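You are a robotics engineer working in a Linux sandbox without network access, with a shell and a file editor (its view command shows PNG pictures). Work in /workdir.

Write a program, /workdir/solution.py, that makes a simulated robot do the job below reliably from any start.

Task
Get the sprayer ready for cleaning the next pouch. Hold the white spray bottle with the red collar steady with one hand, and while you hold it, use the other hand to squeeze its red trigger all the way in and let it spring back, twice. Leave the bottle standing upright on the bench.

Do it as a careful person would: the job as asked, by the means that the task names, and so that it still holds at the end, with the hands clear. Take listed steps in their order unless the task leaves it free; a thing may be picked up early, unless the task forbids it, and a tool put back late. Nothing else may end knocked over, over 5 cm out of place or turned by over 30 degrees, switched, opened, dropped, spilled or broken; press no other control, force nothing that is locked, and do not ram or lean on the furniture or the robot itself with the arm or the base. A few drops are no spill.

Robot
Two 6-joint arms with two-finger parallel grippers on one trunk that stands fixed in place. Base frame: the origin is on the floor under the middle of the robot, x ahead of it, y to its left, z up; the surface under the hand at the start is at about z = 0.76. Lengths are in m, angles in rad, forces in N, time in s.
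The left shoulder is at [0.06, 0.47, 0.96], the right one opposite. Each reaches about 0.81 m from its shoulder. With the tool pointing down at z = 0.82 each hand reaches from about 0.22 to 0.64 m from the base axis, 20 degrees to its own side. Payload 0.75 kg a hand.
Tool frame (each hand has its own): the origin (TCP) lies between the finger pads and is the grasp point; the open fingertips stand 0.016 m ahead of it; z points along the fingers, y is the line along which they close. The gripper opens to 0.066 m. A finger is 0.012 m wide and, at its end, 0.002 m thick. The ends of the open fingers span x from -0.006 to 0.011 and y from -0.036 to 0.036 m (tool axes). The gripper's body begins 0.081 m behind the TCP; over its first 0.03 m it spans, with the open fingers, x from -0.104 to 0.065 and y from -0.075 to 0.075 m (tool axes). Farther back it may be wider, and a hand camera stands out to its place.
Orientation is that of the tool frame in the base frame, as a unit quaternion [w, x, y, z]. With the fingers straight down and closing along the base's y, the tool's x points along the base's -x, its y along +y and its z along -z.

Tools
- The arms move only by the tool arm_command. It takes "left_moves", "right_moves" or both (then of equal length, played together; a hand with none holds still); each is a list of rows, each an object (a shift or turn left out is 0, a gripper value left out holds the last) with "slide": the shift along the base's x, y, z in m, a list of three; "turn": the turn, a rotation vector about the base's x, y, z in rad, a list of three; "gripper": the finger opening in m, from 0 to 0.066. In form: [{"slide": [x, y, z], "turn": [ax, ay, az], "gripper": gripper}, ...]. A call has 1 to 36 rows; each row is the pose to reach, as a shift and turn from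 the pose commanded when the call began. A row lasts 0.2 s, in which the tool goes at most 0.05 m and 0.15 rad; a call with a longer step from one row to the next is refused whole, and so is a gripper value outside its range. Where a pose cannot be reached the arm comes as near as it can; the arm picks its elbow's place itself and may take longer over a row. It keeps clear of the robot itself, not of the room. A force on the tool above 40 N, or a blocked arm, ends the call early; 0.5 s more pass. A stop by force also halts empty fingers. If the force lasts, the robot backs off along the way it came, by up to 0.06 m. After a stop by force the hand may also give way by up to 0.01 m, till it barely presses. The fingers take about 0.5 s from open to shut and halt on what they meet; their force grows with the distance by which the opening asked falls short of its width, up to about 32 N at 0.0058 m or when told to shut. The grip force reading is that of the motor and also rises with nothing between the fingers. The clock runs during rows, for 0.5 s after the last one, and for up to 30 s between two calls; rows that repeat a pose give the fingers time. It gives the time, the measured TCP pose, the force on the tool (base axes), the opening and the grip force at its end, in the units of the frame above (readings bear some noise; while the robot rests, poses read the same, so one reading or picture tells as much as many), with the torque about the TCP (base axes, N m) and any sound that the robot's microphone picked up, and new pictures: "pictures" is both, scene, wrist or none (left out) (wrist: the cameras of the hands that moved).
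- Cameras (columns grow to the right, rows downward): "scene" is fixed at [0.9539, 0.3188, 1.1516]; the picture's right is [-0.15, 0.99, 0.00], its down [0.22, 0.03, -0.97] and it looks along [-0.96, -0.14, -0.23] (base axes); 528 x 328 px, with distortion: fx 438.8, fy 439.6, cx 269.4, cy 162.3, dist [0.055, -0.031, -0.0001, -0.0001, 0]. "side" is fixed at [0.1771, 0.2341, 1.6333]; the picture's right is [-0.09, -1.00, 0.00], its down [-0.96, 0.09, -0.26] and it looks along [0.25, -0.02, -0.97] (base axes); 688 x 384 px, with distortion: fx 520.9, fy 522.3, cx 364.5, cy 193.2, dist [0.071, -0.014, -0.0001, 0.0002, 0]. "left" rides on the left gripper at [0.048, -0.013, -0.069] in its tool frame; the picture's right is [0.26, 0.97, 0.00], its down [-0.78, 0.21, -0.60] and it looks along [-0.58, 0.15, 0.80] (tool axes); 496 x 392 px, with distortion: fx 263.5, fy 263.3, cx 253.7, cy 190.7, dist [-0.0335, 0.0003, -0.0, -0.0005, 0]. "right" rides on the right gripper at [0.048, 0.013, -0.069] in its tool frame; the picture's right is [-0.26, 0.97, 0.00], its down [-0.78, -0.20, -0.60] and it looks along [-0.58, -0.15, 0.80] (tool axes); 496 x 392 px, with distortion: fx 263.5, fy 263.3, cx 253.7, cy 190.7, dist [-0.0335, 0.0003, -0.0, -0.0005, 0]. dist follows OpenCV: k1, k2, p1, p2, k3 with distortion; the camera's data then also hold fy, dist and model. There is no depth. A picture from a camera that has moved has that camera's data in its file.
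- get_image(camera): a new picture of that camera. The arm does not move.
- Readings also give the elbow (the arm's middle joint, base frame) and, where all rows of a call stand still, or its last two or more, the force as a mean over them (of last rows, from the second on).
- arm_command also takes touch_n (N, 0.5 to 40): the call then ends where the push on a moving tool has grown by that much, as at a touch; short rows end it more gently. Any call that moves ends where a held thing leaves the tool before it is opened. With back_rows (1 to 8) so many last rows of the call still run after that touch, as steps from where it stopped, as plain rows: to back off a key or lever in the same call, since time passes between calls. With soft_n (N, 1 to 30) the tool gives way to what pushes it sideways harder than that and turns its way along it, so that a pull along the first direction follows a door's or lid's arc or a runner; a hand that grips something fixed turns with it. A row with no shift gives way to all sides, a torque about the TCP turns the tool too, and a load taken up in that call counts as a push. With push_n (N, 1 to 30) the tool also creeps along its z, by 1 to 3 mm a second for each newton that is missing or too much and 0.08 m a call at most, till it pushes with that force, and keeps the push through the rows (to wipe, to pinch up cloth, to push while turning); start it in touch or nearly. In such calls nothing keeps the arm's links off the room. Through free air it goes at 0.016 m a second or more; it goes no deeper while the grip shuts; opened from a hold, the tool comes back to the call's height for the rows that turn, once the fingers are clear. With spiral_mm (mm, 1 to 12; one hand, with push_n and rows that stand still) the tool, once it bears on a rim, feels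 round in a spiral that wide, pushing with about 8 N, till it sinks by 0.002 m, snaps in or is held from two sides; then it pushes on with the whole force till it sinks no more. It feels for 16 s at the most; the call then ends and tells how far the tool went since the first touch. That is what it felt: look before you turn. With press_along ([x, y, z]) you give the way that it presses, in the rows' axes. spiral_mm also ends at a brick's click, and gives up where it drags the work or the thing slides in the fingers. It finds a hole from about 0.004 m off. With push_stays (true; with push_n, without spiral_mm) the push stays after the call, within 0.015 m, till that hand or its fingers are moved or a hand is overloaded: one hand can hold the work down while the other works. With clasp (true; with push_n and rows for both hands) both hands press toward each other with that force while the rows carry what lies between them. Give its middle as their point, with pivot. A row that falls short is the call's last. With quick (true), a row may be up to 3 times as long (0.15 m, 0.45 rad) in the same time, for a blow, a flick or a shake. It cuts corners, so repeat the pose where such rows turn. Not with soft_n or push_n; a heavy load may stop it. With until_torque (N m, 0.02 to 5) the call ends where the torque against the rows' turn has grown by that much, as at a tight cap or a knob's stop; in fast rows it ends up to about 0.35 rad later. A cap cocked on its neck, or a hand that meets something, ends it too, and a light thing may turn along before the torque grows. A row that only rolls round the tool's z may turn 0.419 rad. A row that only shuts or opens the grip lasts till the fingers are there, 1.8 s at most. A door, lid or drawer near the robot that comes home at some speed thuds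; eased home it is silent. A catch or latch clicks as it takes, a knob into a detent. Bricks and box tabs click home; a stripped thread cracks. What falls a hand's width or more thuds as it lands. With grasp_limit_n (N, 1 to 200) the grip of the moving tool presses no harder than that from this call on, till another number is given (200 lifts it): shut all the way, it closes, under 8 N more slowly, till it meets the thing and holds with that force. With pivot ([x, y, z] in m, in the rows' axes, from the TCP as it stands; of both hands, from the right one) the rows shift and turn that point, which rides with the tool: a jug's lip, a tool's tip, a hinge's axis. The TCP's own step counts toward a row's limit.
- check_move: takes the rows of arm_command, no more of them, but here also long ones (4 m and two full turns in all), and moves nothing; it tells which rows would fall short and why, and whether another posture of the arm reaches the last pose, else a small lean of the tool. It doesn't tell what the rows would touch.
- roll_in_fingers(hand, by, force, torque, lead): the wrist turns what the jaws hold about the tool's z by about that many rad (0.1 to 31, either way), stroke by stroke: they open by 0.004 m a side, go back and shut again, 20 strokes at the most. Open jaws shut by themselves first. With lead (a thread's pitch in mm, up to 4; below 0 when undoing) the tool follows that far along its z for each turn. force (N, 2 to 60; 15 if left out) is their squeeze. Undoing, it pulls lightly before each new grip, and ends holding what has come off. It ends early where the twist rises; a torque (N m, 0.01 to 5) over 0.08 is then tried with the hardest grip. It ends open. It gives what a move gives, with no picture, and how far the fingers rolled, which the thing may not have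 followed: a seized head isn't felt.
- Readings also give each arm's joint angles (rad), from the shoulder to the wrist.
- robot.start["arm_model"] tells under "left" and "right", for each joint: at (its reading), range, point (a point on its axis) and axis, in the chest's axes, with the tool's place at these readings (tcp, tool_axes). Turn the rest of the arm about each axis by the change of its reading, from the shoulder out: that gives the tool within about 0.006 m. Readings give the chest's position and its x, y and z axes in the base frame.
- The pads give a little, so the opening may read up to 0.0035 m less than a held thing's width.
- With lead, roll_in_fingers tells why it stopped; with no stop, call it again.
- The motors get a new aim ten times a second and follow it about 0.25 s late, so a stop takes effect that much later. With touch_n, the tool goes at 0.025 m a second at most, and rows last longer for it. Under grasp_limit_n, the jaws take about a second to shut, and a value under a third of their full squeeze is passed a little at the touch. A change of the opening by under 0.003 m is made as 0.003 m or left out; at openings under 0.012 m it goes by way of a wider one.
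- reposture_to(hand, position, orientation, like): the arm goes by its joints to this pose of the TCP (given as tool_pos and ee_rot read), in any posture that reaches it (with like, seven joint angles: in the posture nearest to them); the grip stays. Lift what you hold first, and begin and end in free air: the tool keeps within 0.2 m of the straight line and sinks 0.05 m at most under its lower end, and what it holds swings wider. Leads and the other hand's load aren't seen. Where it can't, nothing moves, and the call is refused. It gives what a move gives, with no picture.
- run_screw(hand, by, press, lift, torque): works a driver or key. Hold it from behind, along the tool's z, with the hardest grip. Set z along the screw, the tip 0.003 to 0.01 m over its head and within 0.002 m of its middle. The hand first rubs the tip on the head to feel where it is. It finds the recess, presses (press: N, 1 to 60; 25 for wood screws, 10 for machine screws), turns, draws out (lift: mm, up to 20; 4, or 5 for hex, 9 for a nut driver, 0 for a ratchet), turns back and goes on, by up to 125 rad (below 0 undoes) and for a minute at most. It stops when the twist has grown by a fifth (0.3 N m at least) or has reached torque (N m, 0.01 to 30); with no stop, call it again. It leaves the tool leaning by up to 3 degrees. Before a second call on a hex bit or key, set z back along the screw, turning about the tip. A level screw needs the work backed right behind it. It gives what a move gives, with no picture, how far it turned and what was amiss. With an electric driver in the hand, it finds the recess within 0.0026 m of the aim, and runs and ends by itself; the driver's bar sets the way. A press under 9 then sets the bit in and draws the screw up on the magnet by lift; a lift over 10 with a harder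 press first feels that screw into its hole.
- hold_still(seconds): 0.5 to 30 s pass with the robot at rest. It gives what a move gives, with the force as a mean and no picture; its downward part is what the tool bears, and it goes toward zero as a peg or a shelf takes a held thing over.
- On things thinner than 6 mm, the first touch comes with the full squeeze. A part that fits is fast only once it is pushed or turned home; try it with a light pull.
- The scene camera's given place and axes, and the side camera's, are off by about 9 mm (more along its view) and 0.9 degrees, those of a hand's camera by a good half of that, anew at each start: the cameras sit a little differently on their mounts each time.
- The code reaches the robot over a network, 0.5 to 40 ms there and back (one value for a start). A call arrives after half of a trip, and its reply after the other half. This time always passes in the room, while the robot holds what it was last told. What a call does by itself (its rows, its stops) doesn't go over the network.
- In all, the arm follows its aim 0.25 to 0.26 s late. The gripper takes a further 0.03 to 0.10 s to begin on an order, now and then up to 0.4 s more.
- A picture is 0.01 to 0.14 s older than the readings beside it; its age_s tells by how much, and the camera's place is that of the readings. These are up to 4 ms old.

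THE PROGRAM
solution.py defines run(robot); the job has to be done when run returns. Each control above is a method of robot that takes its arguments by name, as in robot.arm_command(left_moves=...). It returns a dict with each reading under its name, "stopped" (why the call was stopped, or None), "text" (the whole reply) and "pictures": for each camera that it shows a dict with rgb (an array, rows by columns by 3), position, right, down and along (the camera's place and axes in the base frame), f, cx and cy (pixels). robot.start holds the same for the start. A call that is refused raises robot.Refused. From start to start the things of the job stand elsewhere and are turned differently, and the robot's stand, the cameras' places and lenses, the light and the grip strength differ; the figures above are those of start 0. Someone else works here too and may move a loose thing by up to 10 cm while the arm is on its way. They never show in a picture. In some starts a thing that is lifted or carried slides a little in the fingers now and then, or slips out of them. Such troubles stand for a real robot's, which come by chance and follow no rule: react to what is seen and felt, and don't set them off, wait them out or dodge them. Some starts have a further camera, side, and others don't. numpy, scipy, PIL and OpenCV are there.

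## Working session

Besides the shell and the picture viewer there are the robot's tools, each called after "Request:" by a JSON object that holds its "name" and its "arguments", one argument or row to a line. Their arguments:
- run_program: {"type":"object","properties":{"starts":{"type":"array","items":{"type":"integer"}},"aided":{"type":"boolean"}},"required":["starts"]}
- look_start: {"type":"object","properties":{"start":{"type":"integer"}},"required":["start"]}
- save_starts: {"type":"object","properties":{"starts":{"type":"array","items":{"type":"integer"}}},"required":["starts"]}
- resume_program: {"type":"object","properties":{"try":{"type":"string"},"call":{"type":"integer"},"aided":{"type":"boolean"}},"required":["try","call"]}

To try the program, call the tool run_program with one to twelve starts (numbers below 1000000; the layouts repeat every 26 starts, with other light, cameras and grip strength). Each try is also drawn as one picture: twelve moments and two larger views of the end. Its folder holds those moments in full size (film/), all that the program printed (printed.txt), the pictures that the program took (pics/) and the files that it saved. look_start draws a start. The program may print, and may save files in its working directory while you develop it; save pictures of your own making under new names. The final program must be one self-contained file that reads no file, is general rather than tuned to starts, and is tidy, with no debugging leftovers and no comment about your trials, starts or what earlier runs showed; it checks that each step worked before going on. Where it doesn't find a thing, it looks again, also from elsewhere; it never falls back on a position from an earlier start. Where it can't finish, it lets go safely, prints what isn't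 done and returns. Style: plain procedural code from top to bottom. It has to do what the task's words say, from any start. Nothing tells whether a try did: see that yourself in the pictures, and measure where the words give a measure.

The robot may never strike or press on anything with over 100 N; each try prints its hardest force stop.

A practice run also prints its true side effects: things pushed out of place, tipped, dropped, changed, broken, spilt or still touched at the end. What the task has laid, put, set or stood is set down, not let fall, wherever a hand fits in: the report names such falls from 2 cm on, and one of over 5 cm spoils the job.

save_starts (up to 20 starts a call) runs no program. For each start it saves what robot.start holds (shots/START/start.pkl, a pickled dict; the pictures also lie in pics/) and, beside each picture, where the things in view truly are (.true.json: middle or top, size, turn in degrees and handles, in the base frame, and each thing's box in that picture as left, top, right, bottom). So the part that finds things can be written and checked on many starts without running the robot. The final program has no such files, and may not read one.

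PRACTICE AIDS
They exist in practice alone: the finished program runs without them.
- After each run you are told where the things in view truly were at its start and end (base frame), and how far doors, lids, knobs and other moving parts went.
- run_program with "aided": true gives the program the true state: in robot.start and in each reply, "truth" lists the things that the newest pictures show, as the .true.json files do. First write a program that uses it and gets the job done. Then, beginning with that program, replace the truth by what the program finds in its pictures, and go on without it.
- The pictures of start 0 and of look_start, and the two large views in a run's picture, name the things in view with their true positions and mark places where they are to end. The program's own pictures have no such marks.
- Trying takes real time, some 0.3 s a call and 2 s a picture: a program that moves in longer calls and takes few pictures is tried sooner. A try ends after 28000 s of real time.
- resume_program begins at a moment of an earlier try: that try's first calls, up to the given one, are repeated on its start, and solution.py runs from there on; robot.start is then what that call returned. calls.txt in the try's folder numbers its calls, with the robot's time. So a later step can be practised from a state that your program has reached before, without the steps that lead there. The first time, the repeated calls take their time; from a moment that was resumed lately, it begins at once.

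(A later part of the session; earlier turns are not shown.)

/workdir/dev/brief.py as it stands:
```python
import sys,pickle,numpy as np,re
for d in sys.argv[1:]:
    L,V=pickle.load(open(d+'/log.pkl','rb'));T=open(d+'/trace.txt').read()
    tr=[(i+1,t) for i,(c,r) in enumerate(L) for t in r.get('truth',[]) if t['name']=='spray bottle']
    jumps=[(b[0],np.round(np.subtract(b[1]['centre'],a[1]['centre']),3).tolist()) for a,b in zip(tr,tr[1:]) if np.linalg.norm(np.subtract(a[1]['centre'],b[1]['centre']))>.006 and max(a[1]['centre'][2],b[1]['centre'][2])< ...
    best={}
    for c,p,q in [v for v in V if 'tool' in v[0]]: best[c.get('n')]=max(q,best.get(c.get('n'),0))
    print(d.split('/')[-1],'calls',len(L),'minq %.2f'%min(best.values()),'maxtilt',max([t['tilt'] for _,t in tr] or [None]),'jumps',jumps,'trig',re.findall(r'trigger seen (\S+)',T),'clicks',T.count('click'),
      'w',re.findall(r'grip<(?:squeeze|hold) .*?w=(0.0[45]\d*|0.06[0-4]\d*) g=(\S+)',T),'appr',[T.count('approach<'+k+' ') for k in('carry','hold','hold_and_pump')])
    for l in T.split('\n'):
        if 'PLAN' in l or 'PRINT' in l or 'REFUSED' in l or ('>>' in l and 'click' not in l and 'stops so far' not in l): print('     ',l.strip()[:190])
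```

Request:
{"name": "run_program", "arguments": {
  "starts": [11,13,14,15,16,17,18,19,21,23,24,25],
  "aided": true
}}

```text
start 11: the program ran to its end; ended at 132 s after 112 calls; force stops 0; side effects: none; picture: runs/012_start11/film.png
truly, at the start (base frame, m): spray bottle middle [0.337, 0.101, 0.823], turned 168.0 degrees; spray trigger middle [0.301, 0.108, 0.895], turned to -0.0 degrees (shut 0.0, open 20.0); spray head middle [0.322, 0.104, 0.912], turned 168.0 degrees; teal plastic cup middle [0.458, 0.362, 0.831], turned -90.0 degrees; tape roll on its spool middle [0.474, 0.419, 0.842], turned 94.0 degrees; wooden toggle middle [0.371, 0.357, 0.762], turned -152.0 degrees; tape dispenser middle [0.48, 0.392, 0.805], turned -90.0 degrees; deep teal pouch middle [0.598, 0.332, 0.87]; tailor's chalk middle [0.407, 0.5, 0.763], turned -10.0 degrees; small toothbrush for seams middle [0.439, 0.51, 0.764], turned -16.0 degrees; slim red pouch middle [0.607, 0.207, 0.818]; navy wiping rag middle [0.505, 0.513, 0.763], its own corners [[0.434, 0.532, 0.763], [0.439, 0.476, 0.761], [0.551, 0.45, 0.761], [0.557, 0.567, 0.761]], 100% lying open; gas lighter middle [0.44, 0.585, 0.766], turned -111.0 degrees; slim red pouch middle [0.607, 0.207, 0.779]
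truly, at the end (base frame, m): spray bottle middle [0.343, 0.1, 0.823], turned 169.0 degrees; spray trigger middle [0.307, 0.107, 0.895], turned to -0.0 degrees (shut 0.0, open 20.0); spray head middle [0.328, 0.103, 0.912], turned 169.0 degrees; wooden toggle middle [0.371, 0.357, 0.762], turned -152.0 degrees; teal plastic cup middle [0.458, 0.362, 0.831], turned -90.0 degrees; tape roll on its spool middle [0.474, 0.419, 0.842], turned 94.0 degrees; tape dispenser middle [0.48, 0.392, 0.805], turned -90.0 degrees; small toothbrush for seams middle [0.439, 0.51, 0.764], turned -16.0 degrees; deep teal pouch middle [0.598, 0.332, 0.87]
truly, parts that move: spray trigger turns from 0 (shut) to 20 (open) degrees: -0 at the start, -0 to 20 on the way, -0 at the end

start 13: the program ran to its end; ended at 140 s after 114 calls; force stops 0; side effects: none; picture: runs/012_start13/film.png
truly, at the start (base frame, m): spray bottle middle [0.384, 0.222, 0.823], turned 170.0 degrees; spray trigger middle [0.347, 0.229, 0.895], turned to -0.0 degrees (shut 0.0, open 20.0); spray head middle [0.369, 0.225, 0.912], turned 170.0 degrees; teal plastic cup middle [0.508, 0.362, 0.831], turned -90.0 degrees; tape roll on its spool middle [0.524, 0.419, 0.842], turned 94.0 degrees; wooden toggle middle [0.421, 0.357, 0.762], turned -152.0 degrees; tape dispenser middle [0.53, 0.392, 0.805], turned -90.0 degrees; tailor's chalk middle [0.457, 0.5, 0.763], turned -10.0 degrees; small toothbrush for seams middle [0.489, 0.51, 0.764], turned -16.0 degrees; deep teal pouch middle [0.648, 0.332, 0.87]; gas lighter middle [0.49, 0.585, 0.766], turned -111.0 degrees; navy wiping rag middle [0.555, 0.513, 0.763], its own corners [[0.484, 0.532, 0.763], [0.489, 0.476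, 0.761], [0.601, 0.45, 0.761], [0.607, 0.567, 0.761]], 100% lying open; slim red pouch middle [0.657, 0.208, 0.818]; kitchen scale tare button middle [0.734, -0.325, 0.779], slid to -0.0 (shut 0.0, open 0.002)
truly, at the end (base frame, m): spray bottle middle [0.395, 0.227, 0.823], turned 170.0 degrees; spray trigger middle [0.359, 0.233, 0.895], turned to -0.0 degrees (shut 0.0, open 20.0); spray head middle [0.381, 0.229, 0.912], turned 170.0 degrees; wooden toggle middle [0.421, 0.357, 0.762], turned -152.0 degrees; teal plastic cup middle [0.508, 0.362, 0.831], turned -90.0 degrees; tape roll on its spool middle [0.524, 0.419, 0.842], turned 94.0 degrees; snippet of thread middle [0.439, 0.47, 0.76]; tape dispenser middle [0.53, 0.392, 0.805], turned -90.0 degrees; tailor's chalk middle [0.457, 0.5, 0.763], turned -10.0 degrees
truly, parts that move: spray trigger turns from 0 (shut) to 20 (open) degrees: -0 at the start, -0 to 20 on the way, -0 at the end; kitchen scale tare button slides from 0 (shut) to 2 (open) mm: -0 at the start, -0 to -0 on the way, -0 at the end

start 14: the program ran to its end; ended at 128 s after 104 calls; force stops 0; side effects: none; picture: runs/012_start14/film.png
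truly, at the start (base frame, m): spray bottle middle [0.369, 0.012, 0.823], turned -46.0 degrees; spray trigger middle [0.395, -0.015, 0.895], turned to -0.0 degrees (shut 0.0, open 20.0); spray head middle [0.379, 0.001, 0.912], turned -46.0 degrees; teal plastic cup middle [0.408, 0.362, 0.831], turned -90.0 degrees; slim red pouch middle [0.557, 0.208, 0.818]; wooden toggle middle [0.321, 0.357, 0.762], turned -152.0 degrees; deep teal pouch middle [0.548, 0.332, 0.87]; tape roll on its spool middle [0.424, 0.419, 0.842], turned 94.0 degrees; slim red pouch middle [0.557, 0.207, 0.779]; tape dispenser middle [0.43, 0.392, 0.805], turned -90.0 degrees
truly, at the end (base frame, m): spray bottle middle [0.368, 0.009, 0.823], turned -46.0 degrees; spray trigger middle [0.394, -0.017, 0.895], turned to -0.0 degrees (shut 0.0, open 20.0); teal plastic cup middle [0.408, 0.362, 0.831], turned -90.0 degrees; wooden toggle middle [0.321, 0.357, 0.762], turned -152.0 degrees; tape roll on its spool middle [0.424, 0.419, 0.842], turned 94.0 degrees; spray head middle [0.378, -0.001, 0.912], turned -46.0 degrees; tape dispenser middle [0.43, 0.392, 0.805], turned -90.0 degrees; tailor's chalk middle [0.357, 0.5, 0.763], turned -10.0 degrees; deep teal pouch middle [0.548, 0.332, 0.87]; small toothbrush for seams middle [0.389, 0.51, 0.764], turned -16.0 degrees; slim red pouch middle [0.557, 0.208, 0.818]; navy wiping rag middle [0.455, 0.513, 0.763], its own corners [[0.384, 0.532, 0.763], [0.389, 0.476, 0.761], [0.501, 0.45, 0.761], [0.507, 0.567, 0.761]], 100% lying open
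truly, parts that move: spray trigger turns from 0 (shut) to 20 (open) degrees: -0 at the start, -0 to 20 on the way, -0 at the end; kitchen scale tare button slides from 0 (shut) to 2 (open) mm: -0 at the start, -0 to -0 on the way, -0 at the end

start 15: the program ran to its end; ended at 188 s after 149 calls; force stops 0; side effects: none; picture: runs/012_start15/film.png
truly, at the start (base frame, m): spray bottle middle [0.347, 0.232, 0.823], turned 161.0 degrees; spray trigger middle [0.312, 0.244, 0.895], turned to -0.0 degrees (shut 0.0, open 20.0); spray head middle [0.333, 0.237, 0.912], turned 161.0 degrees; tape roll on its spool middle [0.424, 0.419, 0.842], turned 94.0 degrees; teal plastic cup middle [0.408, 0.362, 0.831], turned -90.0 degrees; tape dispenser middle [0.43, 0.392, 0.805], turned -90.0 degrees; wooden toggle middle [0.321, 0.357, 0.762], turned -152.0 degrees; deep teal pouch middle [0.548, 0.332, 0.87]; tailor's chalk middle [0.357, 0.5, 0.763], turned -10.0 degrees; small toothbrush for seams middle [0.389, 0.51, 0.764], turned -16.0 degrees; navy wiping rag middle [0.455, 0.513, 0.763], its own corners [[0.384, 0.532, 0.763], [0.389, 0.476, 0.761], [0.501, 0.45, 0.761], [0.507, 0.567, 0.761]], 100% lying open; gas lighter middle [0.39, 0.585, 0.766], turned -111.0 degrees; kitchen scale tare button middle [0.634, -0.325, 0.779], slid to -0.0 (shut 0.0, open 0.002); slim red pouch middle [0.557, 0.208, 0.818]; lighter key middle [0.397, 0.621, 0.766], slid to -0.0 (shut 0.0, open 0.005); shallow teal pouch middle [0.627, 0.359, 0.82]
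truly, at the end (base frame, m): spray bottle middle [0.344, 0.237, 0.823], turned 162.0 degrees; spray trigger middle [0.309, 0.249, 0.895], turned to -0.0 degrees (shut 0.0, open 20.0); spray head middle [0.33, 0.242, 0.912], turned 162.0 degrees; teal plastic cup middle [0.408, 0.362, 0.831], turned -90.0 degrees; wooden toggle middle [0.321, 0.357, 0.762], turned -152.0 degrees; tape roll on its spool middle [0.424, 0.419, 0.842], turned 94.0 degrees; tape dispenser middle [0.43, 0.392, 0.805], turned -90.0 degrees; snippet of thread middle [0.339, 0.47, 0.76]; snippet of thread middle [0.326, 0.511, 0.76]; tailor's chalk middle [0.357, 0.5, 0.763], turned -10.0 degrees; deep teal pouch middle [0.548, 0.332, 0.87]; small toothbrush for seams middle [0.389, 0.51, 0.764], turned -16.0 degrees; slim red pouch middle [0.557, 0.208, 0.818]; navy wiping rag middle [0.455, 0.513, 0.763], its own corners [[0.384, 0.532, 0.763], [0.389, 0.476, 0.761], [0.501, 0.45, 0.761], [0.507, 0.567, 0.761]], 100% lying open; gas lighter middle [0.39, 0.585, 0.766], turned -111.0 degrees
truly, parts that move: spray trigger turns from 0 (shut) to 20 (open) degrees: -0 at the start, -0 to -0 on the way, -0 at the end; kitchen scale tare button slides from 0 (shut) to 2 (open) mm: -0 at the start, -0 to -0 on the way, -0 at the end; lighter key slides from 0 (shut) to 5 (open) mm: -0 at the start, -0 to -0 on the way, -0 at the end
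TROUBLE 35 hold_and_pump the bottle stands badly for two hands
TROUBLE 46 hold_and_pump the bottle stands badly for two hands
TROUBLE 57 hold_and_pump the bottle stands badly for two hands
TROUBLE 89 hold_and_pump the bottle stands badly for two hands
TROUBLE 100 hold_and_pump the bottle stands badly for two hands
TROUBLE 111 hold_and_pump the bottle stands badly for two hands
Not done: 0 of 2 strokes made; the bottle stands badly for two hands.

start 16: the program ran to its end; ended at 127 s after 107 calls; force stops 0; side effects: none; picture: runs/012_start16/film.png
truly, at the start (base frame, m): spray bottle middle [0.304, 0.132, 0.823], turned -54.0 degrees; spray trigger middle [0.326, 0.102, 0.895], turned to -0.0 degrees (shut 0.0, open 20.0); spray head middle [0.313, 0.12, 0.912], turned -54.0 degrees; tape roll on its spool middle [0.474, 0.419, 0.842], turned 94.0 degrees; teal plastic cup middle [0.458, 0.362, 0.831], turned -90.0 degrees; deep teal pouch middle [0.598, 0.332, 0.87]; tape dispenser middle [0.48, 0.392, 0.805], turned -90.0 degrees; wooden toggle middle [0.371, 0.357, 0.762], turned -152.0 degrees; tailor's chalk middle [0.407, 0.5, 0.763], turned -10.0 degrees; small toothbrush for seams middle [0.439, 0.51, 0.764], turned -16.0 degrees; navy wiping rag middle [0.505, 0.513, 0.763], its own corners [[0.434, 0.532, 0.763], [0.439, 0.476, 0.761], [0.551, 0.45, 0.761], [0.557, 0.567, 0.761]], 100% lying open; gas lighter middle [0.44, 0.585, 0.766], turned -111.0 degrees; slim red pouch middle [0.607, 0.208, 0.818]; lighter key middle [0.447, 0.621, 0.766], slid to -0.0 (shut 0.0, open 0.005); shallow teal pouch middle [0.677, 0.359, 0.82]; slim red pouch middle [0.607, 0.208, 0.779]
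truly, at the end (base frame, m): spray bottle middle [0.319, 0.141, 0.823], turned -53.0 degrees; spray trigger middle [0.341, 0.111, 0.895], turned to -0.0 degrees (shut 0.0, open 20.0); spray head middle [0.328, 0.129, 0.912], turned -53.0 degrees; wooden toggle middle [0.371, 0.357, 0.762], turned -152.0 degrees; teal plastic cup middle [0.458, 0.362, 0.831], turned -90.0 degrees; tape roll on its spool middle [0.474, 0.419, 0.842], turned 94.0 degrees; snippet of thread middle [0.389, 0.47, 0.76]; tape dispenser middle [0.48, 0.392, 0.805], turned -90.0 degrees; tailor's chalk middle [0.407, 0.5, 0.763], turned -10.0 degrees; small toothbrush for seams middle [0.439, 0.51, 0.764], turned -16.0 degrees; deep teal pouch middle [0.598, 0.332, 0.87]
truly, parts that move: spray trigger turns from 0 (shut) to 20 (open) degrees: -0 at the start, -0 to 20 on the way, -0 at the end; lighter key slides from 0 (shut) to 5 (open) mm: -0 at the start, -0 to -0 on the way, -0 at the end

start 17: the program ran to its end; ended at 150 s after 128 calls; force stops 0; side effects: none; picture: runs/012_start17/film.png
truly, at the start (base frame, m): spray bottle middle [0.313, 0.222, 0.823], turned -101.0 degrees; spray trigger middle [0.306, 0.186, 0.895], turned to -0.0 degrees (shut 0.0, open 20.0); tape roll on its spool middle [0.424, 0.419, 0.842], turned 94.0 degrees; spray head middle [0.31, 0.207, 0.912], turned -101.0 degrees; teal plastic cup middle [0.408, 0.362, 0.831], turned -90.0 degrees; tape dispenser middle [0.43, 0.392, 0.805], turned -90.0 degrees; tailor's chalk middle [0.357, 0.5, 0.763], turned -10.0 degrees; wooden toggle middle [0.321, 0.357, 0.762], turned -152.0 degrees; small toothbrush for seams middle [0.389, 0.51, 0.764], turned -16.0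 degrees; deep teal pouch middle [0.548, 0.332, 0.87]; gas lighter middle [0.39, 0.585, 0.766], turned -111.0 degrees; kitchen scale tare button middle [0.634, -0.325, 0.779], slid to -0.0 (shut 0.0, open 0.002); navy wiping rag middle [0.455, 0.513, 0.763], its own corners [[0.384, 0.532, 0.763], [0.389, 0.476, 0.761], [0.501, 0.45, 0.761], [0.507, 0.567, 0.761]], 100% lying open; lighter key middle [0.397, 0.621, 0.766], slid to -0.0 (shut 0.0, open 0.005); black-lined red pouch middle [0.48, 0.743, 0.828]; shallow teal pouch middle [0.627, 0.359, 0.82]
truly, at the end (base frame, m): spray bottle middle [0.308, 0.213, 0.823], turned -102.0 degrees; spray trigger middle [0.3, 0.176, 0.895], turned to -0.0 degrees (shut 0.0, open 20.0); spray head middle [0.304, 0.198, 0.912], turned -102.0 degrees; teal plastic cup middle [0.408, 0.362, 0.831], turned -90.0 degrees; wooden toggle middle [0.321, 0.357, 0.762], turned -152.0 degrees; tape roll on its spool middle [0.424, 0.419, 0.842], turned 94.0 degrees; tape dispenser middle [0.43, 0.392, 0.805], turned -90.0 degrees; snippet of thread middle [0.339, 0.47, 0.76]; tailor's chalk middle [0.357, 0.5, 0.763], turned -10.0 degrees; deep teal pouch middle [0.548, 0.332, 0.87]; small toothbrush for seams middle [0.389, 0.51, 0.764], turned -16.0 degrees; slim red pouch middle [0.557, 0.208, 0.818]
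truly, parts that move: spray trigger turns from 0 (shut) to 20 (open) degrees: -0 at the start, -0 to 20 on the way, -0 at the end; kitchen scale tare button slides from 0 (shut) to 2 (open) mm: -0 at the start, -0 to -0 on the way, -0 at the end; lighter key slides from 0 (shut) to 5 (open) mm: -0 at the start, -0 to -0 on the way, -0 at the end
TROUBLE 19 hold_and_pump the bottle has slipped

start 18: the program ran to its end; ended at 123 s after 105 calls; force stops 0; side effects: none; picture: runs/012_start18/film.png
truly, at the start (base frame, m): spray bottle middle [0.356, 0.207, 0.823], turned 130.0 degrees; spray trigger middle [0.332, 0.236, 0.895], turned to -0.0 degrees (shut 0.0, open 20.0); spray head middle [0.346, 0.219, 0.912], turned 130.0 degrees; tape roll on its spool middle [0.474, 0.419, 0.842], turned 94.0 degrees; teal plastic cup middle [0.458, 0.362, 0.831], turned -90.0 degrees; wooden toggle middle [0.371, 0.357, 0.762], turned -152.0 degrees; tape dispenser middle [0.48, 0.392, 0.805], turned -90.0 degrees; tailor's chalk middle [0.407, 0.5, 0.763], turned -10.0 degrees; kitchen scale tare button middle [0.684, -0.325, 0.779], slid to -0.0 (shut 0.0, open 0.002); small toothbrush for seams middle [0.439, 0.51, 0.764], turned -16.0 degrees; deep teal pouch middle [0.598, 0.332, 0.87]; gas lighter middle [0.44, 0.585, 0.766], turned -111.0 degrees; navy wiping rag middle [0.505, 0.513, 0.763], its own corners [[0.434, 0.532, 0.763], [0.439, 0.476, 0.761], [0.551, 0.45, 0.761], [0.557, 0.567, 0.761]], 100% lying open
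truly, at the end (base frame, m): spray bottle middle [0.343, 0.21, 0.823], turned 131.0 degrees; spray trigger middle [0.319, 0.238, 0.895], turned to -0.0 degrees (shut 0.0, open 20.0); spray head middle [0.333, 0.221, 0.912], turned 131.0 degrees; wooden toggle middle [0.371, 0.357, 0.762], turned -152.0 degrees; teal plastic cup middle [0.458, 0.362, 0.831], turned -90.0 degrees; tape roll on its spool middle [0.474, 0.419, 0.842], turned 94.0 degrees; snippet of thread middle [0.389, 0.47, 0.76]; tape dispenser middle [0.48, 0.392, 0.805], turned -90.0 degrees; snippet of thread middle [0.376, 0.511, 0.76]; tailor's chalk middle [0.407, 0.5, 0.763], turned -10.0 degrees; small toothbrush for seams middle [0.439, 0.51, 0.764], turned -16.0 degrees; deep teal pouch middle [0.598, 0.332, 0.87]
truly, parts that move: spray trigger turns from 0 (shut) to 20 (open) degrees: -0 at the start, -0 to 20 on the way, -0 at the end; kitchen scale tare button slides from 0 (shut) to 2 (open) mm: -0 at the start, -0 to -0 on the way, -0 at the end

start 19: the program ran to its end; ended at 54 s after 45 calls; force stops 0; side effects: none; picture: runs/012_start19/film.png
truly, at the start (base frame, m): spray bottle middle [0.363, -0.073, 0.823], turned 22.0 degrees; spray trigger middle [0.397, -0.059, 0.895], turned to -0.0 degrees (shut 0.0, open 20.0); spray head middle [0.377, -0.067, 0.912], turned 22.0 degrees; slim red pouch middle [0.607, 0.257, 0.818]; slim red pouch middle [0.607, 0.257, 0.779]; deep teal pouch middle [0.598, 0.382, 0.87]; wooden toggle middle [0.371, 0.407, 0.762], turned -152.0 degrees
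truly, at the end (base frame, m): spray bottle middle [0.364, -0.071, 0.823], turned 23.0 degrees; spray trigger middle [0.398, -0.057, 0.895], turned to -0.0 degrees (shut 0.0, open 20.0); spray head middle [0.378, -0.065, 0.912], turned 23.0 degrees; wooden toggle middle [0.371, 0.407, 0.762], turned -152.0 degrees; teal plastic cup middle [0.458, 0.412, 0.831], turned -90.0 degrees; tape roll on its spool middle [0.474, 0.469, 0.842], turned 94.0 degrees; tape dispenser middle [0.48, 0.442, 0.805], turned -90.0 degrees
truly, parts that move: spray trigger turns from 0 (shut) to 20 (open) degrees: -0 at the start, -0 to 20 on the way, -0 at the end; kitchen scale tare button slides from 0 (shut) to 2 (open) mm: -0 at the start, -0 to -0 on the way, -0 at the end

start 21: the program ran to its end; ended at 138 s after 116 calls; force stops 0; side effects: none; picture: runs/012_start21/film.png
truly, at the start (base frame, m): spray bottle middle [0.362, 0.071, 0.823], turned -152.0 degrees; spray trigger middle [0.329, 0.054, 0.895], turned to -0.0 degrees (shut 0.0, open 20.0); spray head middle [0.349, 0.064, 0.912], turned -152.0 degrees; teal plastic cup middle [0.458, 0.362, 0.831], turned -90.0 degrees; tape roll on its spool middle [0.474, 0.419, 0.842], turned 94.0 degrees; deep teal pouch middle [0.598, 0.332, 0.87]; wooden toggle middle [0.371, 0.357, 0.762], turned -152.0 degrees; tape dispenser middle [0.48, 0.392, 0.805], turned -90.0 degrees; slim red pouch middle [0.607, 0.207, 0.818]; tailor's chalk middle [0.407, 0.5, 0.763], turned -10.0 degrees; slim red pouch middle [0.607, 0.207, 0.779]; small toothbrush for seams middle [0.439, 0.51, 0.764], turned -16.0 degrees
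truly, at the end (base frame, m): spray bottle middle [0.368, 0.079, 0.823], turned -152.0 degrees; spray trigger middle [0.336, 0.061, 0.895], turned to -0.0 degrees (shut 0.0, open 20.0); spray head middle [0.355, 0.072, 0.912], turned -152.0 degrees; wooden toggle middle [0.371, 0.357, 0.762], turned -152.0 degrees; teal plastic cup middle [0.458, 0.362, 0.831], turned -90.0 degrees; tape roll on its spool middle [0.474, 0.419, 0.842], turned 94.0 degrees; tape dispenser middle [0.48, 0.392, 0.805], turned -90.0 degrees; deep teal pouch middle [0.598, 0.332, 0.87]
truly, parts that move: spray trigger turns from 0 (shut) to 20 (open) degrees: -0 at the start, -0 to 20 on the way, -0 at the end

start 23: the program ran to its end; ended at 223 s after 176 calls; force stops 0; side effects: none; picture: runs/012_start23/film.png
truly, at the start (base frame, m): spray bottle middle [0.293, 0.211, 0.823], turned -134.0 degrees; spray trigger middle [0.267, 0.184, 0.895], turned to -0.0 degrees (shut 0.0, open 20.0); spray head middle [0.283, 0.2, 0.912], turned -134.0 degrees; tape roll on its spool middle [0.474, 0.419, 0.842], turned 94.0 degrees; teal plastic cup middle [0.458, 0.362, 0.831], turned -90.0 degrees; wooden toggle middle [0.371, 0.357, 0.762], turned -152.0 degrees; tape dispenser middle [0.48, 0.392, 0.805], turned -90.0 degrees; tailor's chalk middle [0.407, 0.5, 0.763], turned -10.0 degrees; small toothbrush for seams middle [0.439, 0.51, 0.764], turned -16.0 degrees; deep teal pouch middle [0.598, 0.332, 0.87]; gas lighter middle [0.44, 0.585, 0.766], turned -111.0 degrees; navy wiping rag middle [0.505, 0.513, 0.763], its own corners [[0.434, 0.532, 0.763], [0.439, 0.476, 0.761], [0.551, 0.45, 0.761], [0.557, 0.567, 0.761]], 100% lying open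; slim red pouch middle [0.607, 0.207, 0.818]; lighter key middle [0.448, 0.621, 0.766], slid to -0.0 (shut 0.0, open 0.005); slim red pouch middle [0.607, 0.207, 0.779]
truly, at the end (base frame, m): spray bottle middle [0.299, 0.209, 0.823], turned -134.0 degrees; spray trigger middle [0.273, 0.183, 0.895], turned to -0.0 degrees (shut 0.0, open 20.0); spray head middle [0.288, 0.199, 0.912], turned -134.0 degrees; wooden toggle middle [0.371, 0.357, 0.762], turned -152.0 degrees; teal plastic cup middle [0.458, 0.362, 0.831], turned -90.0 degrees; tape roll on its spool middle [0.474, 0.419, 0.842], turned 94.0 degrees; snippet of thread middle [0.389, 0.47, 0.76]; tape dispenser middle [0.48, 0.392, 0.805], turned -90.0 degrees; snippet of thread middle [0.376, 0.511, 0.76]; tailor's chalk middle [0.407, 0.5, 0.763], turned -10.0 degrees; small toothbrush for seams middle [0.439, 0.51, 0.764], turned -16.0 degrees; deep teal pouch middle [0.598, 0.332, 0.87]
truly, parts that move: spray trigger turns from 0 (shut) to 20 (open) degrees: -0 at the start, -0 to 20 on the way, -0 at the end; lighter key slides from 0 (shut) to 5 (open) mm: -0 at the start, -0 to -0 on the way, -0 at the end
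TROUBLE 38 hold_and_pump the bottle stands badly for two hands
TROUBLE 49 hold_and_pump the bottle stands badly for two hands
TROUBLE 69 hold_and_pump the bottle has slipped

start 24: the program ran to its end; ended at 137 s after 112 calls; force stops 0; side effects: none; picture: runs/012_start24/film.png
truly, at the start (base frame, m): spray bottle middle [0.297, 0.087, 0.823], turned -179.0 degrees; spray trigger middle [0.26, 0.087, 0.895], turned to -0.0 degrees (shut 0.0, open 20.0); spray head middle [0.282, 0.087, 0.912], turned -179.0 degrees; tape roll on its spool middle [0.474, 0.419, 0.842], turned 94.0 degrees; teal plastic cup middle [0.458, 0.362, 0.831], turned -90.0 degrees; deep teal pouch middle [0.598, 0.332, 0.87]; tape dispenser middle [0.48, 0.392, 0.805], turned -90.0 degrees; wooden toggle middle [0.371, 0.357, 0.762], turned -152.0 degrees; snippet of thread middle [0.389, 0.47, 0.76]; tailor's chalk middle [0.407, 0.5, 0.763], turned -10.0 degrees; small toothbrush for seams middle [0.439, 0.51, 0.764], turned -16.0 degrees; navy wiping rag middle [0.505, 0.513, 0.763], its own corners [[0.434, 0.532, 0.763], [0.439, 0.476, 0.761], [0.551, 0.45, 0.761], [0.557, 0.567, 0.761]], 100% lying open; gas lighter middle [0.44, 0.585, 0.766], turned -111.0 degrees; shallow teal pouch middle [0.677, 0.358, 0.82]; slim red pouch middle [0.607, 0.207, 0.818]; lighter key middle [0.448, 0.621, 0.766], slid to -0.0 (shut 0.0, open 0.005)
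truly, at the end (base frame, m): spray bottle middle [0.301, 0.081, 0.823], turned -179.0 degrees; spray trigger middle [0.264, 0.08, 0.895], turned to -0.0 degrees (shut 0.0, open 20.0); spray head middle [0.286, 0.081, 0.912], turned -179.0 degrees; teal plastic cup middle [0.458, 0.362, 0.831], turned -90.0 degrees; tape roll on its spool middle [0.474, 0.419, 0.842], turned 94.0 degrees; tape dispenser middle [0.48, 0.392, 0.805], turned -90.0 degrees; deep teal pouch middle [0.598, 0.332, 0.87]
truly, parts that move: spray trigger turns from 0 (shut) to 20 (open) degrees: -0 at the start, -0 to 20 on the way, -0 at the end; lighter key slides from 0 (shut) to 5 (open) mm: -0 at the start, -0 to -0 on the way, -0 at the end

start 25: the program ran to its end; ended at 122 s after 105 calls; force stops 0; side effects: none; picture: runs/012_start25/film.png
truly, at the start (base frame, m): spray bottle middle [0.346, 0.083, 0.823], turned -48.0 degrees; spray trigger middle [0.371, 0.055, 0.895], turned to -0.0 degrees (shut 0.0, open 20.0); spray head middle [0.356, 0.072, 0.912], turned -48.0 degrees; teal plastic cup middle [0.458, 0.412, 0.831], turned -90.0 degrees; tape roll on its spool middle [0.474, 0.469, 0.842], turned 94.0 degrees; deep teal pouch middle [0.598, 0.382, 0.87]; wooden toggle middle [0.371, 0.407, 0.762], turned -152.0 degrees; slim red pouch middle [0.607, 0.258, 0.818]; tape dispenser middle [0.48, 0.442, 0.805], turned -90.0 degrees; slim red pouch middle [0.607, 0.258, 0.779]; tailor's chalk middle [0.407, 0.55, 0.763], turned -10.0 degrees; shallow teal pouch middle [0.677, 0.409, 0.82]; small toothbrush for seams middle [0.439, 0.56, 0.764], turned -16.0 degrees; navy wiping rag middle [0.505, 0.563, 0.763], its own corners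 [[0.434, 0.582, 0.763], [0.439, 0.526, 0.761], [0.551, 0.5, 0.761], [0.557, 0.617, 0.761]], 100% lying open
truly, at the end (base frame, m): spray bottle middle [0.341, 0.083, 0.823], turned -49.0 degrees; spray trigger middle [0.366, 0.055, 0.895], turned to -0.0 degrees (shut 0.0, open 20.0); spray head middle [0.351, 0.071, 0.912], turned -49.0 degrees; wooden toggle middle [0.371, 0.407, 0.762], turned -152.0 degrees; teal plastic cup middle [0.458, 0.412, 0.831], turned -90.0 degrees; tape roll on its spool middle [0.474, 0.469, 0.842], turned 94.0 degrees; tape dispenser middle [0.48, 0.442, 0.805], turned -90.0 degrees; tailor's chalk middle [0.407, 0.55, 0.763], turned -10.0 degrees; deep teal pouch middle [0.598, 0.382, 0.87]
truly, parts that move: spray trigger turns from 0 (shut) to 20 (open) degrees: -0 at the start, -0 to 20 on the way, -0 at the end
```

```bash
cd /workdir; python dev/brief.py runs/012_*
```

```text
012_start11 calls 112 minq 0.61 maxtilt 1 jumps [] trig ['20', '0', '20', '0'] clicks 2 w [('0.0629', '20.3'), ('0.0482', '20.0'), ('0.048', '20.0')] appr [6, 5, 4]
      PLAN left ([-0.0, 0.0, -1.0], [0.0, 0.0, 0.0], -141)
      PLAN left ([-0.0, 0.0, -1.0], [0.003, -0.002, 0.0], 141)
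012_start13 calls 114 minq 0.59 maxtilt 2 jumps [] trig ['20', '0', '20', '0'] clicks 2 w [('0.0626', '22.9'), ('0.0484', '21.7'), ('0.0482', '22.3')] appr [6, 5, 4]
      PLAN left ([-0.0, 0.0, -1.0], [0.0, -0.02, 0.0], -146)
      PLAN left ([-0.0, 0.0, -1.0], [0.006, 0.022, -0.0], 146)
012_start14 calls 104 minq 0.56 maxtilt 1 jumps [] trig ['20', '0', '20', '0'] clicks 2 w [('0.0627', '32.6'), ('0.0483', '33.1'), ('0.0479', '33.2')] appr [6, 5, 4]
      PLAN left ([0.17, 0.0, -0.98], [0.0, 0.02, 0.0], 78)
      PLAN left ([0.17, 0.0, -0.98], [-0.005, -0.025, 0.0], -78)
012_start15 calls 149 minq 0.75 maxtilt 2 jumps [] trig [] clicks 0 w [] appr [9, 0, 0]
      PLAN left ([-0.0, 0.0, -1.0], [0.0, -0.02, 0.0], -135)
      PRINT TROUBLE 35 hold_and_pump the bottle stands badly for two hands
      PRINT TROUBLE 46 hold_and_pump the bottle stands badly for two hands
      PRINT TROUBLE 57 hold_and_pump the bottle stands badly for two hands
      PLAN left ([0.0, 0.0, -1.0], [0.0, -0.02, 0.0], 1)
      PRINT TROUBLE 89 hold_and_pump the bottle stands badly for two hands
      PRINT TROUBLE 100 hold_and_pump the bottle stands badly for two hands
      PRINT TROUBLE 111 hold_and_pump the bottle stands badly for two hands
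      PRINT Not done: 0 of 2 strokes made; the bottle stands badly for two hands.
      PLAN left ([-0.0, 0.0, -1.0], [-0.007, 0.047, -0.0], 134)
012_start16 calls 107 minq 0.59 maxtilt 1 jumps [] trig ['20', '0', '20', '0'] clicks 2 w [('0.0626', '32.8'), ('0.0486', '32.9'), ('0.0486', '33.0')] appr [8, 5, 4]
      PLAN left ([0.0, 0.0, -1.0], [0.0, -0.02, 0.0], 81)
      PLAN left ([0.0, 0.0, -1.0], [0.013, 0.029, -0.0], -81)
012_start17 calls 128 minq 0.62 maxtilt 1 jumps [] trig ['20', '0', '20', '0'] clicks 2 w [('0.0626', '33.1'), ('0.048', '33.4'), ('0.0477', '33.3')] appr [9, 5, 4]
      PLAN left ([0.0, 0.0, -1.0], [0.02, -0.02, 0.0], 124)
      PRINT TROUBLE 19 hold_and_pump the bottle has slipped
      PLAN left ([0.0, 0.0, -1.0], [0.02, -0.04, 0.0], 124)
      PLAN left ([0.0, 0.0, -1.0], [-0.025, 0.03, 0.0], -124)
012_start18 calls 105 minq 0.61 maxtilt 1 jumps [] trig ['20', '0', '20', '0'] clicks 2 w [('0.0626', '25.7'), ('0.0482', '25.5'), ('0.048', '25.7')] appr [6, 5, 4]
      PLAN left ([-0.0, 0.0, -1.0], [0.0, 0.0, 0.0], -108)
      PLAN left ([-0.0, 0.0, -1.0], [-0.006, -0.002, -0.0], 108)
012_start19 calls 45 minq 0.56 maxtilt 0 jumps [] trig ['20', '0', '20', '0'] clicks 2 w [('0.0627', '29.1'), ('0.0483', '29.1'), ('0.0483', '29.3')] appr [0, 5, 4]
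012_start21 calls 116 minq 0.64 maxtilt 1 jumps [] trig ['20', '0', '20', '0'] clicks 2 w [('0.0628', '29.2'), ('0.0486', '29.2'), ('0.0486', '28.7')] appr [6, 6, 4]
      PLAN left ([-0.0, 0.0, -1.0], [0.0, 0.0, 0.0], -177)
      PLAN left ([-0.0, 0.0, -1.0], [0.006, 0.004, -0.0], 180)
012_start23 calls 176 minq 0.57 maxtilt 2 jumps [] trig ['20', '0', '20', '0'] clicks 2 w [('0.063', '23.1'), ('0.0483', '23.3'), ('0.0483', '23.6')] appr [12, 5, 4]
      PLAN left ([0.0, 0.0, -1.0], [0.04, -0.04, 0.0], 161)
      PRINT TROUBLE 38 hold_and_pump the bottle stands badly for two hands
      PRINT TROUBLE 49 hold_and_pump the bottle stands badly for two hands
      PLAN left ([0.0, 0.0, -1.0], [0.0, -0.02, 0.0], 0)
      PRINT TROUBLE 69 hold_and_pump the bottle has slipped
      PLAN left ([0.0, 0.0, -1.0], [0.02, 0.0, 0.0], 1)
      PLAN left ([0.0, 0.0, -1.0], [-0.057, 0.037, 0.0], -161)
012_start24 calls 112 minq 0.63 maxtilt 1 jumps [] trig ['20', '0', '20', '0'] clicks 2 w [('0.0627', '31.5'), ('0.0484', '31.4'), ('0.0484', '30.8')] appr [6, 5, 5]
      PLAN left ([-0.0, 0.0, -1.0], [0.0, 0.0, 0.0], -166)
      PLAN left ([-0.0, 0.0, -1.0], [-0.001, -0.011, 0.0], 167)
012_start25 calls 105 minq 0.62 maxtilt 1 jumps [] trig ['20', '0', '20', '0'] clicks 2 w [('0.0628', '29.2'), ('0.0481', '29.2'), ('0.0481', '29.4')] appr [6, 6, 4]
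      PLAN left ([0.0, 0.0, -1.0], [0.0, 0.0, 0.0], 81)
      PLAN left ([0.0, 0.0, -1.0], [-0.004, -0.002, -0.0], -80)
```

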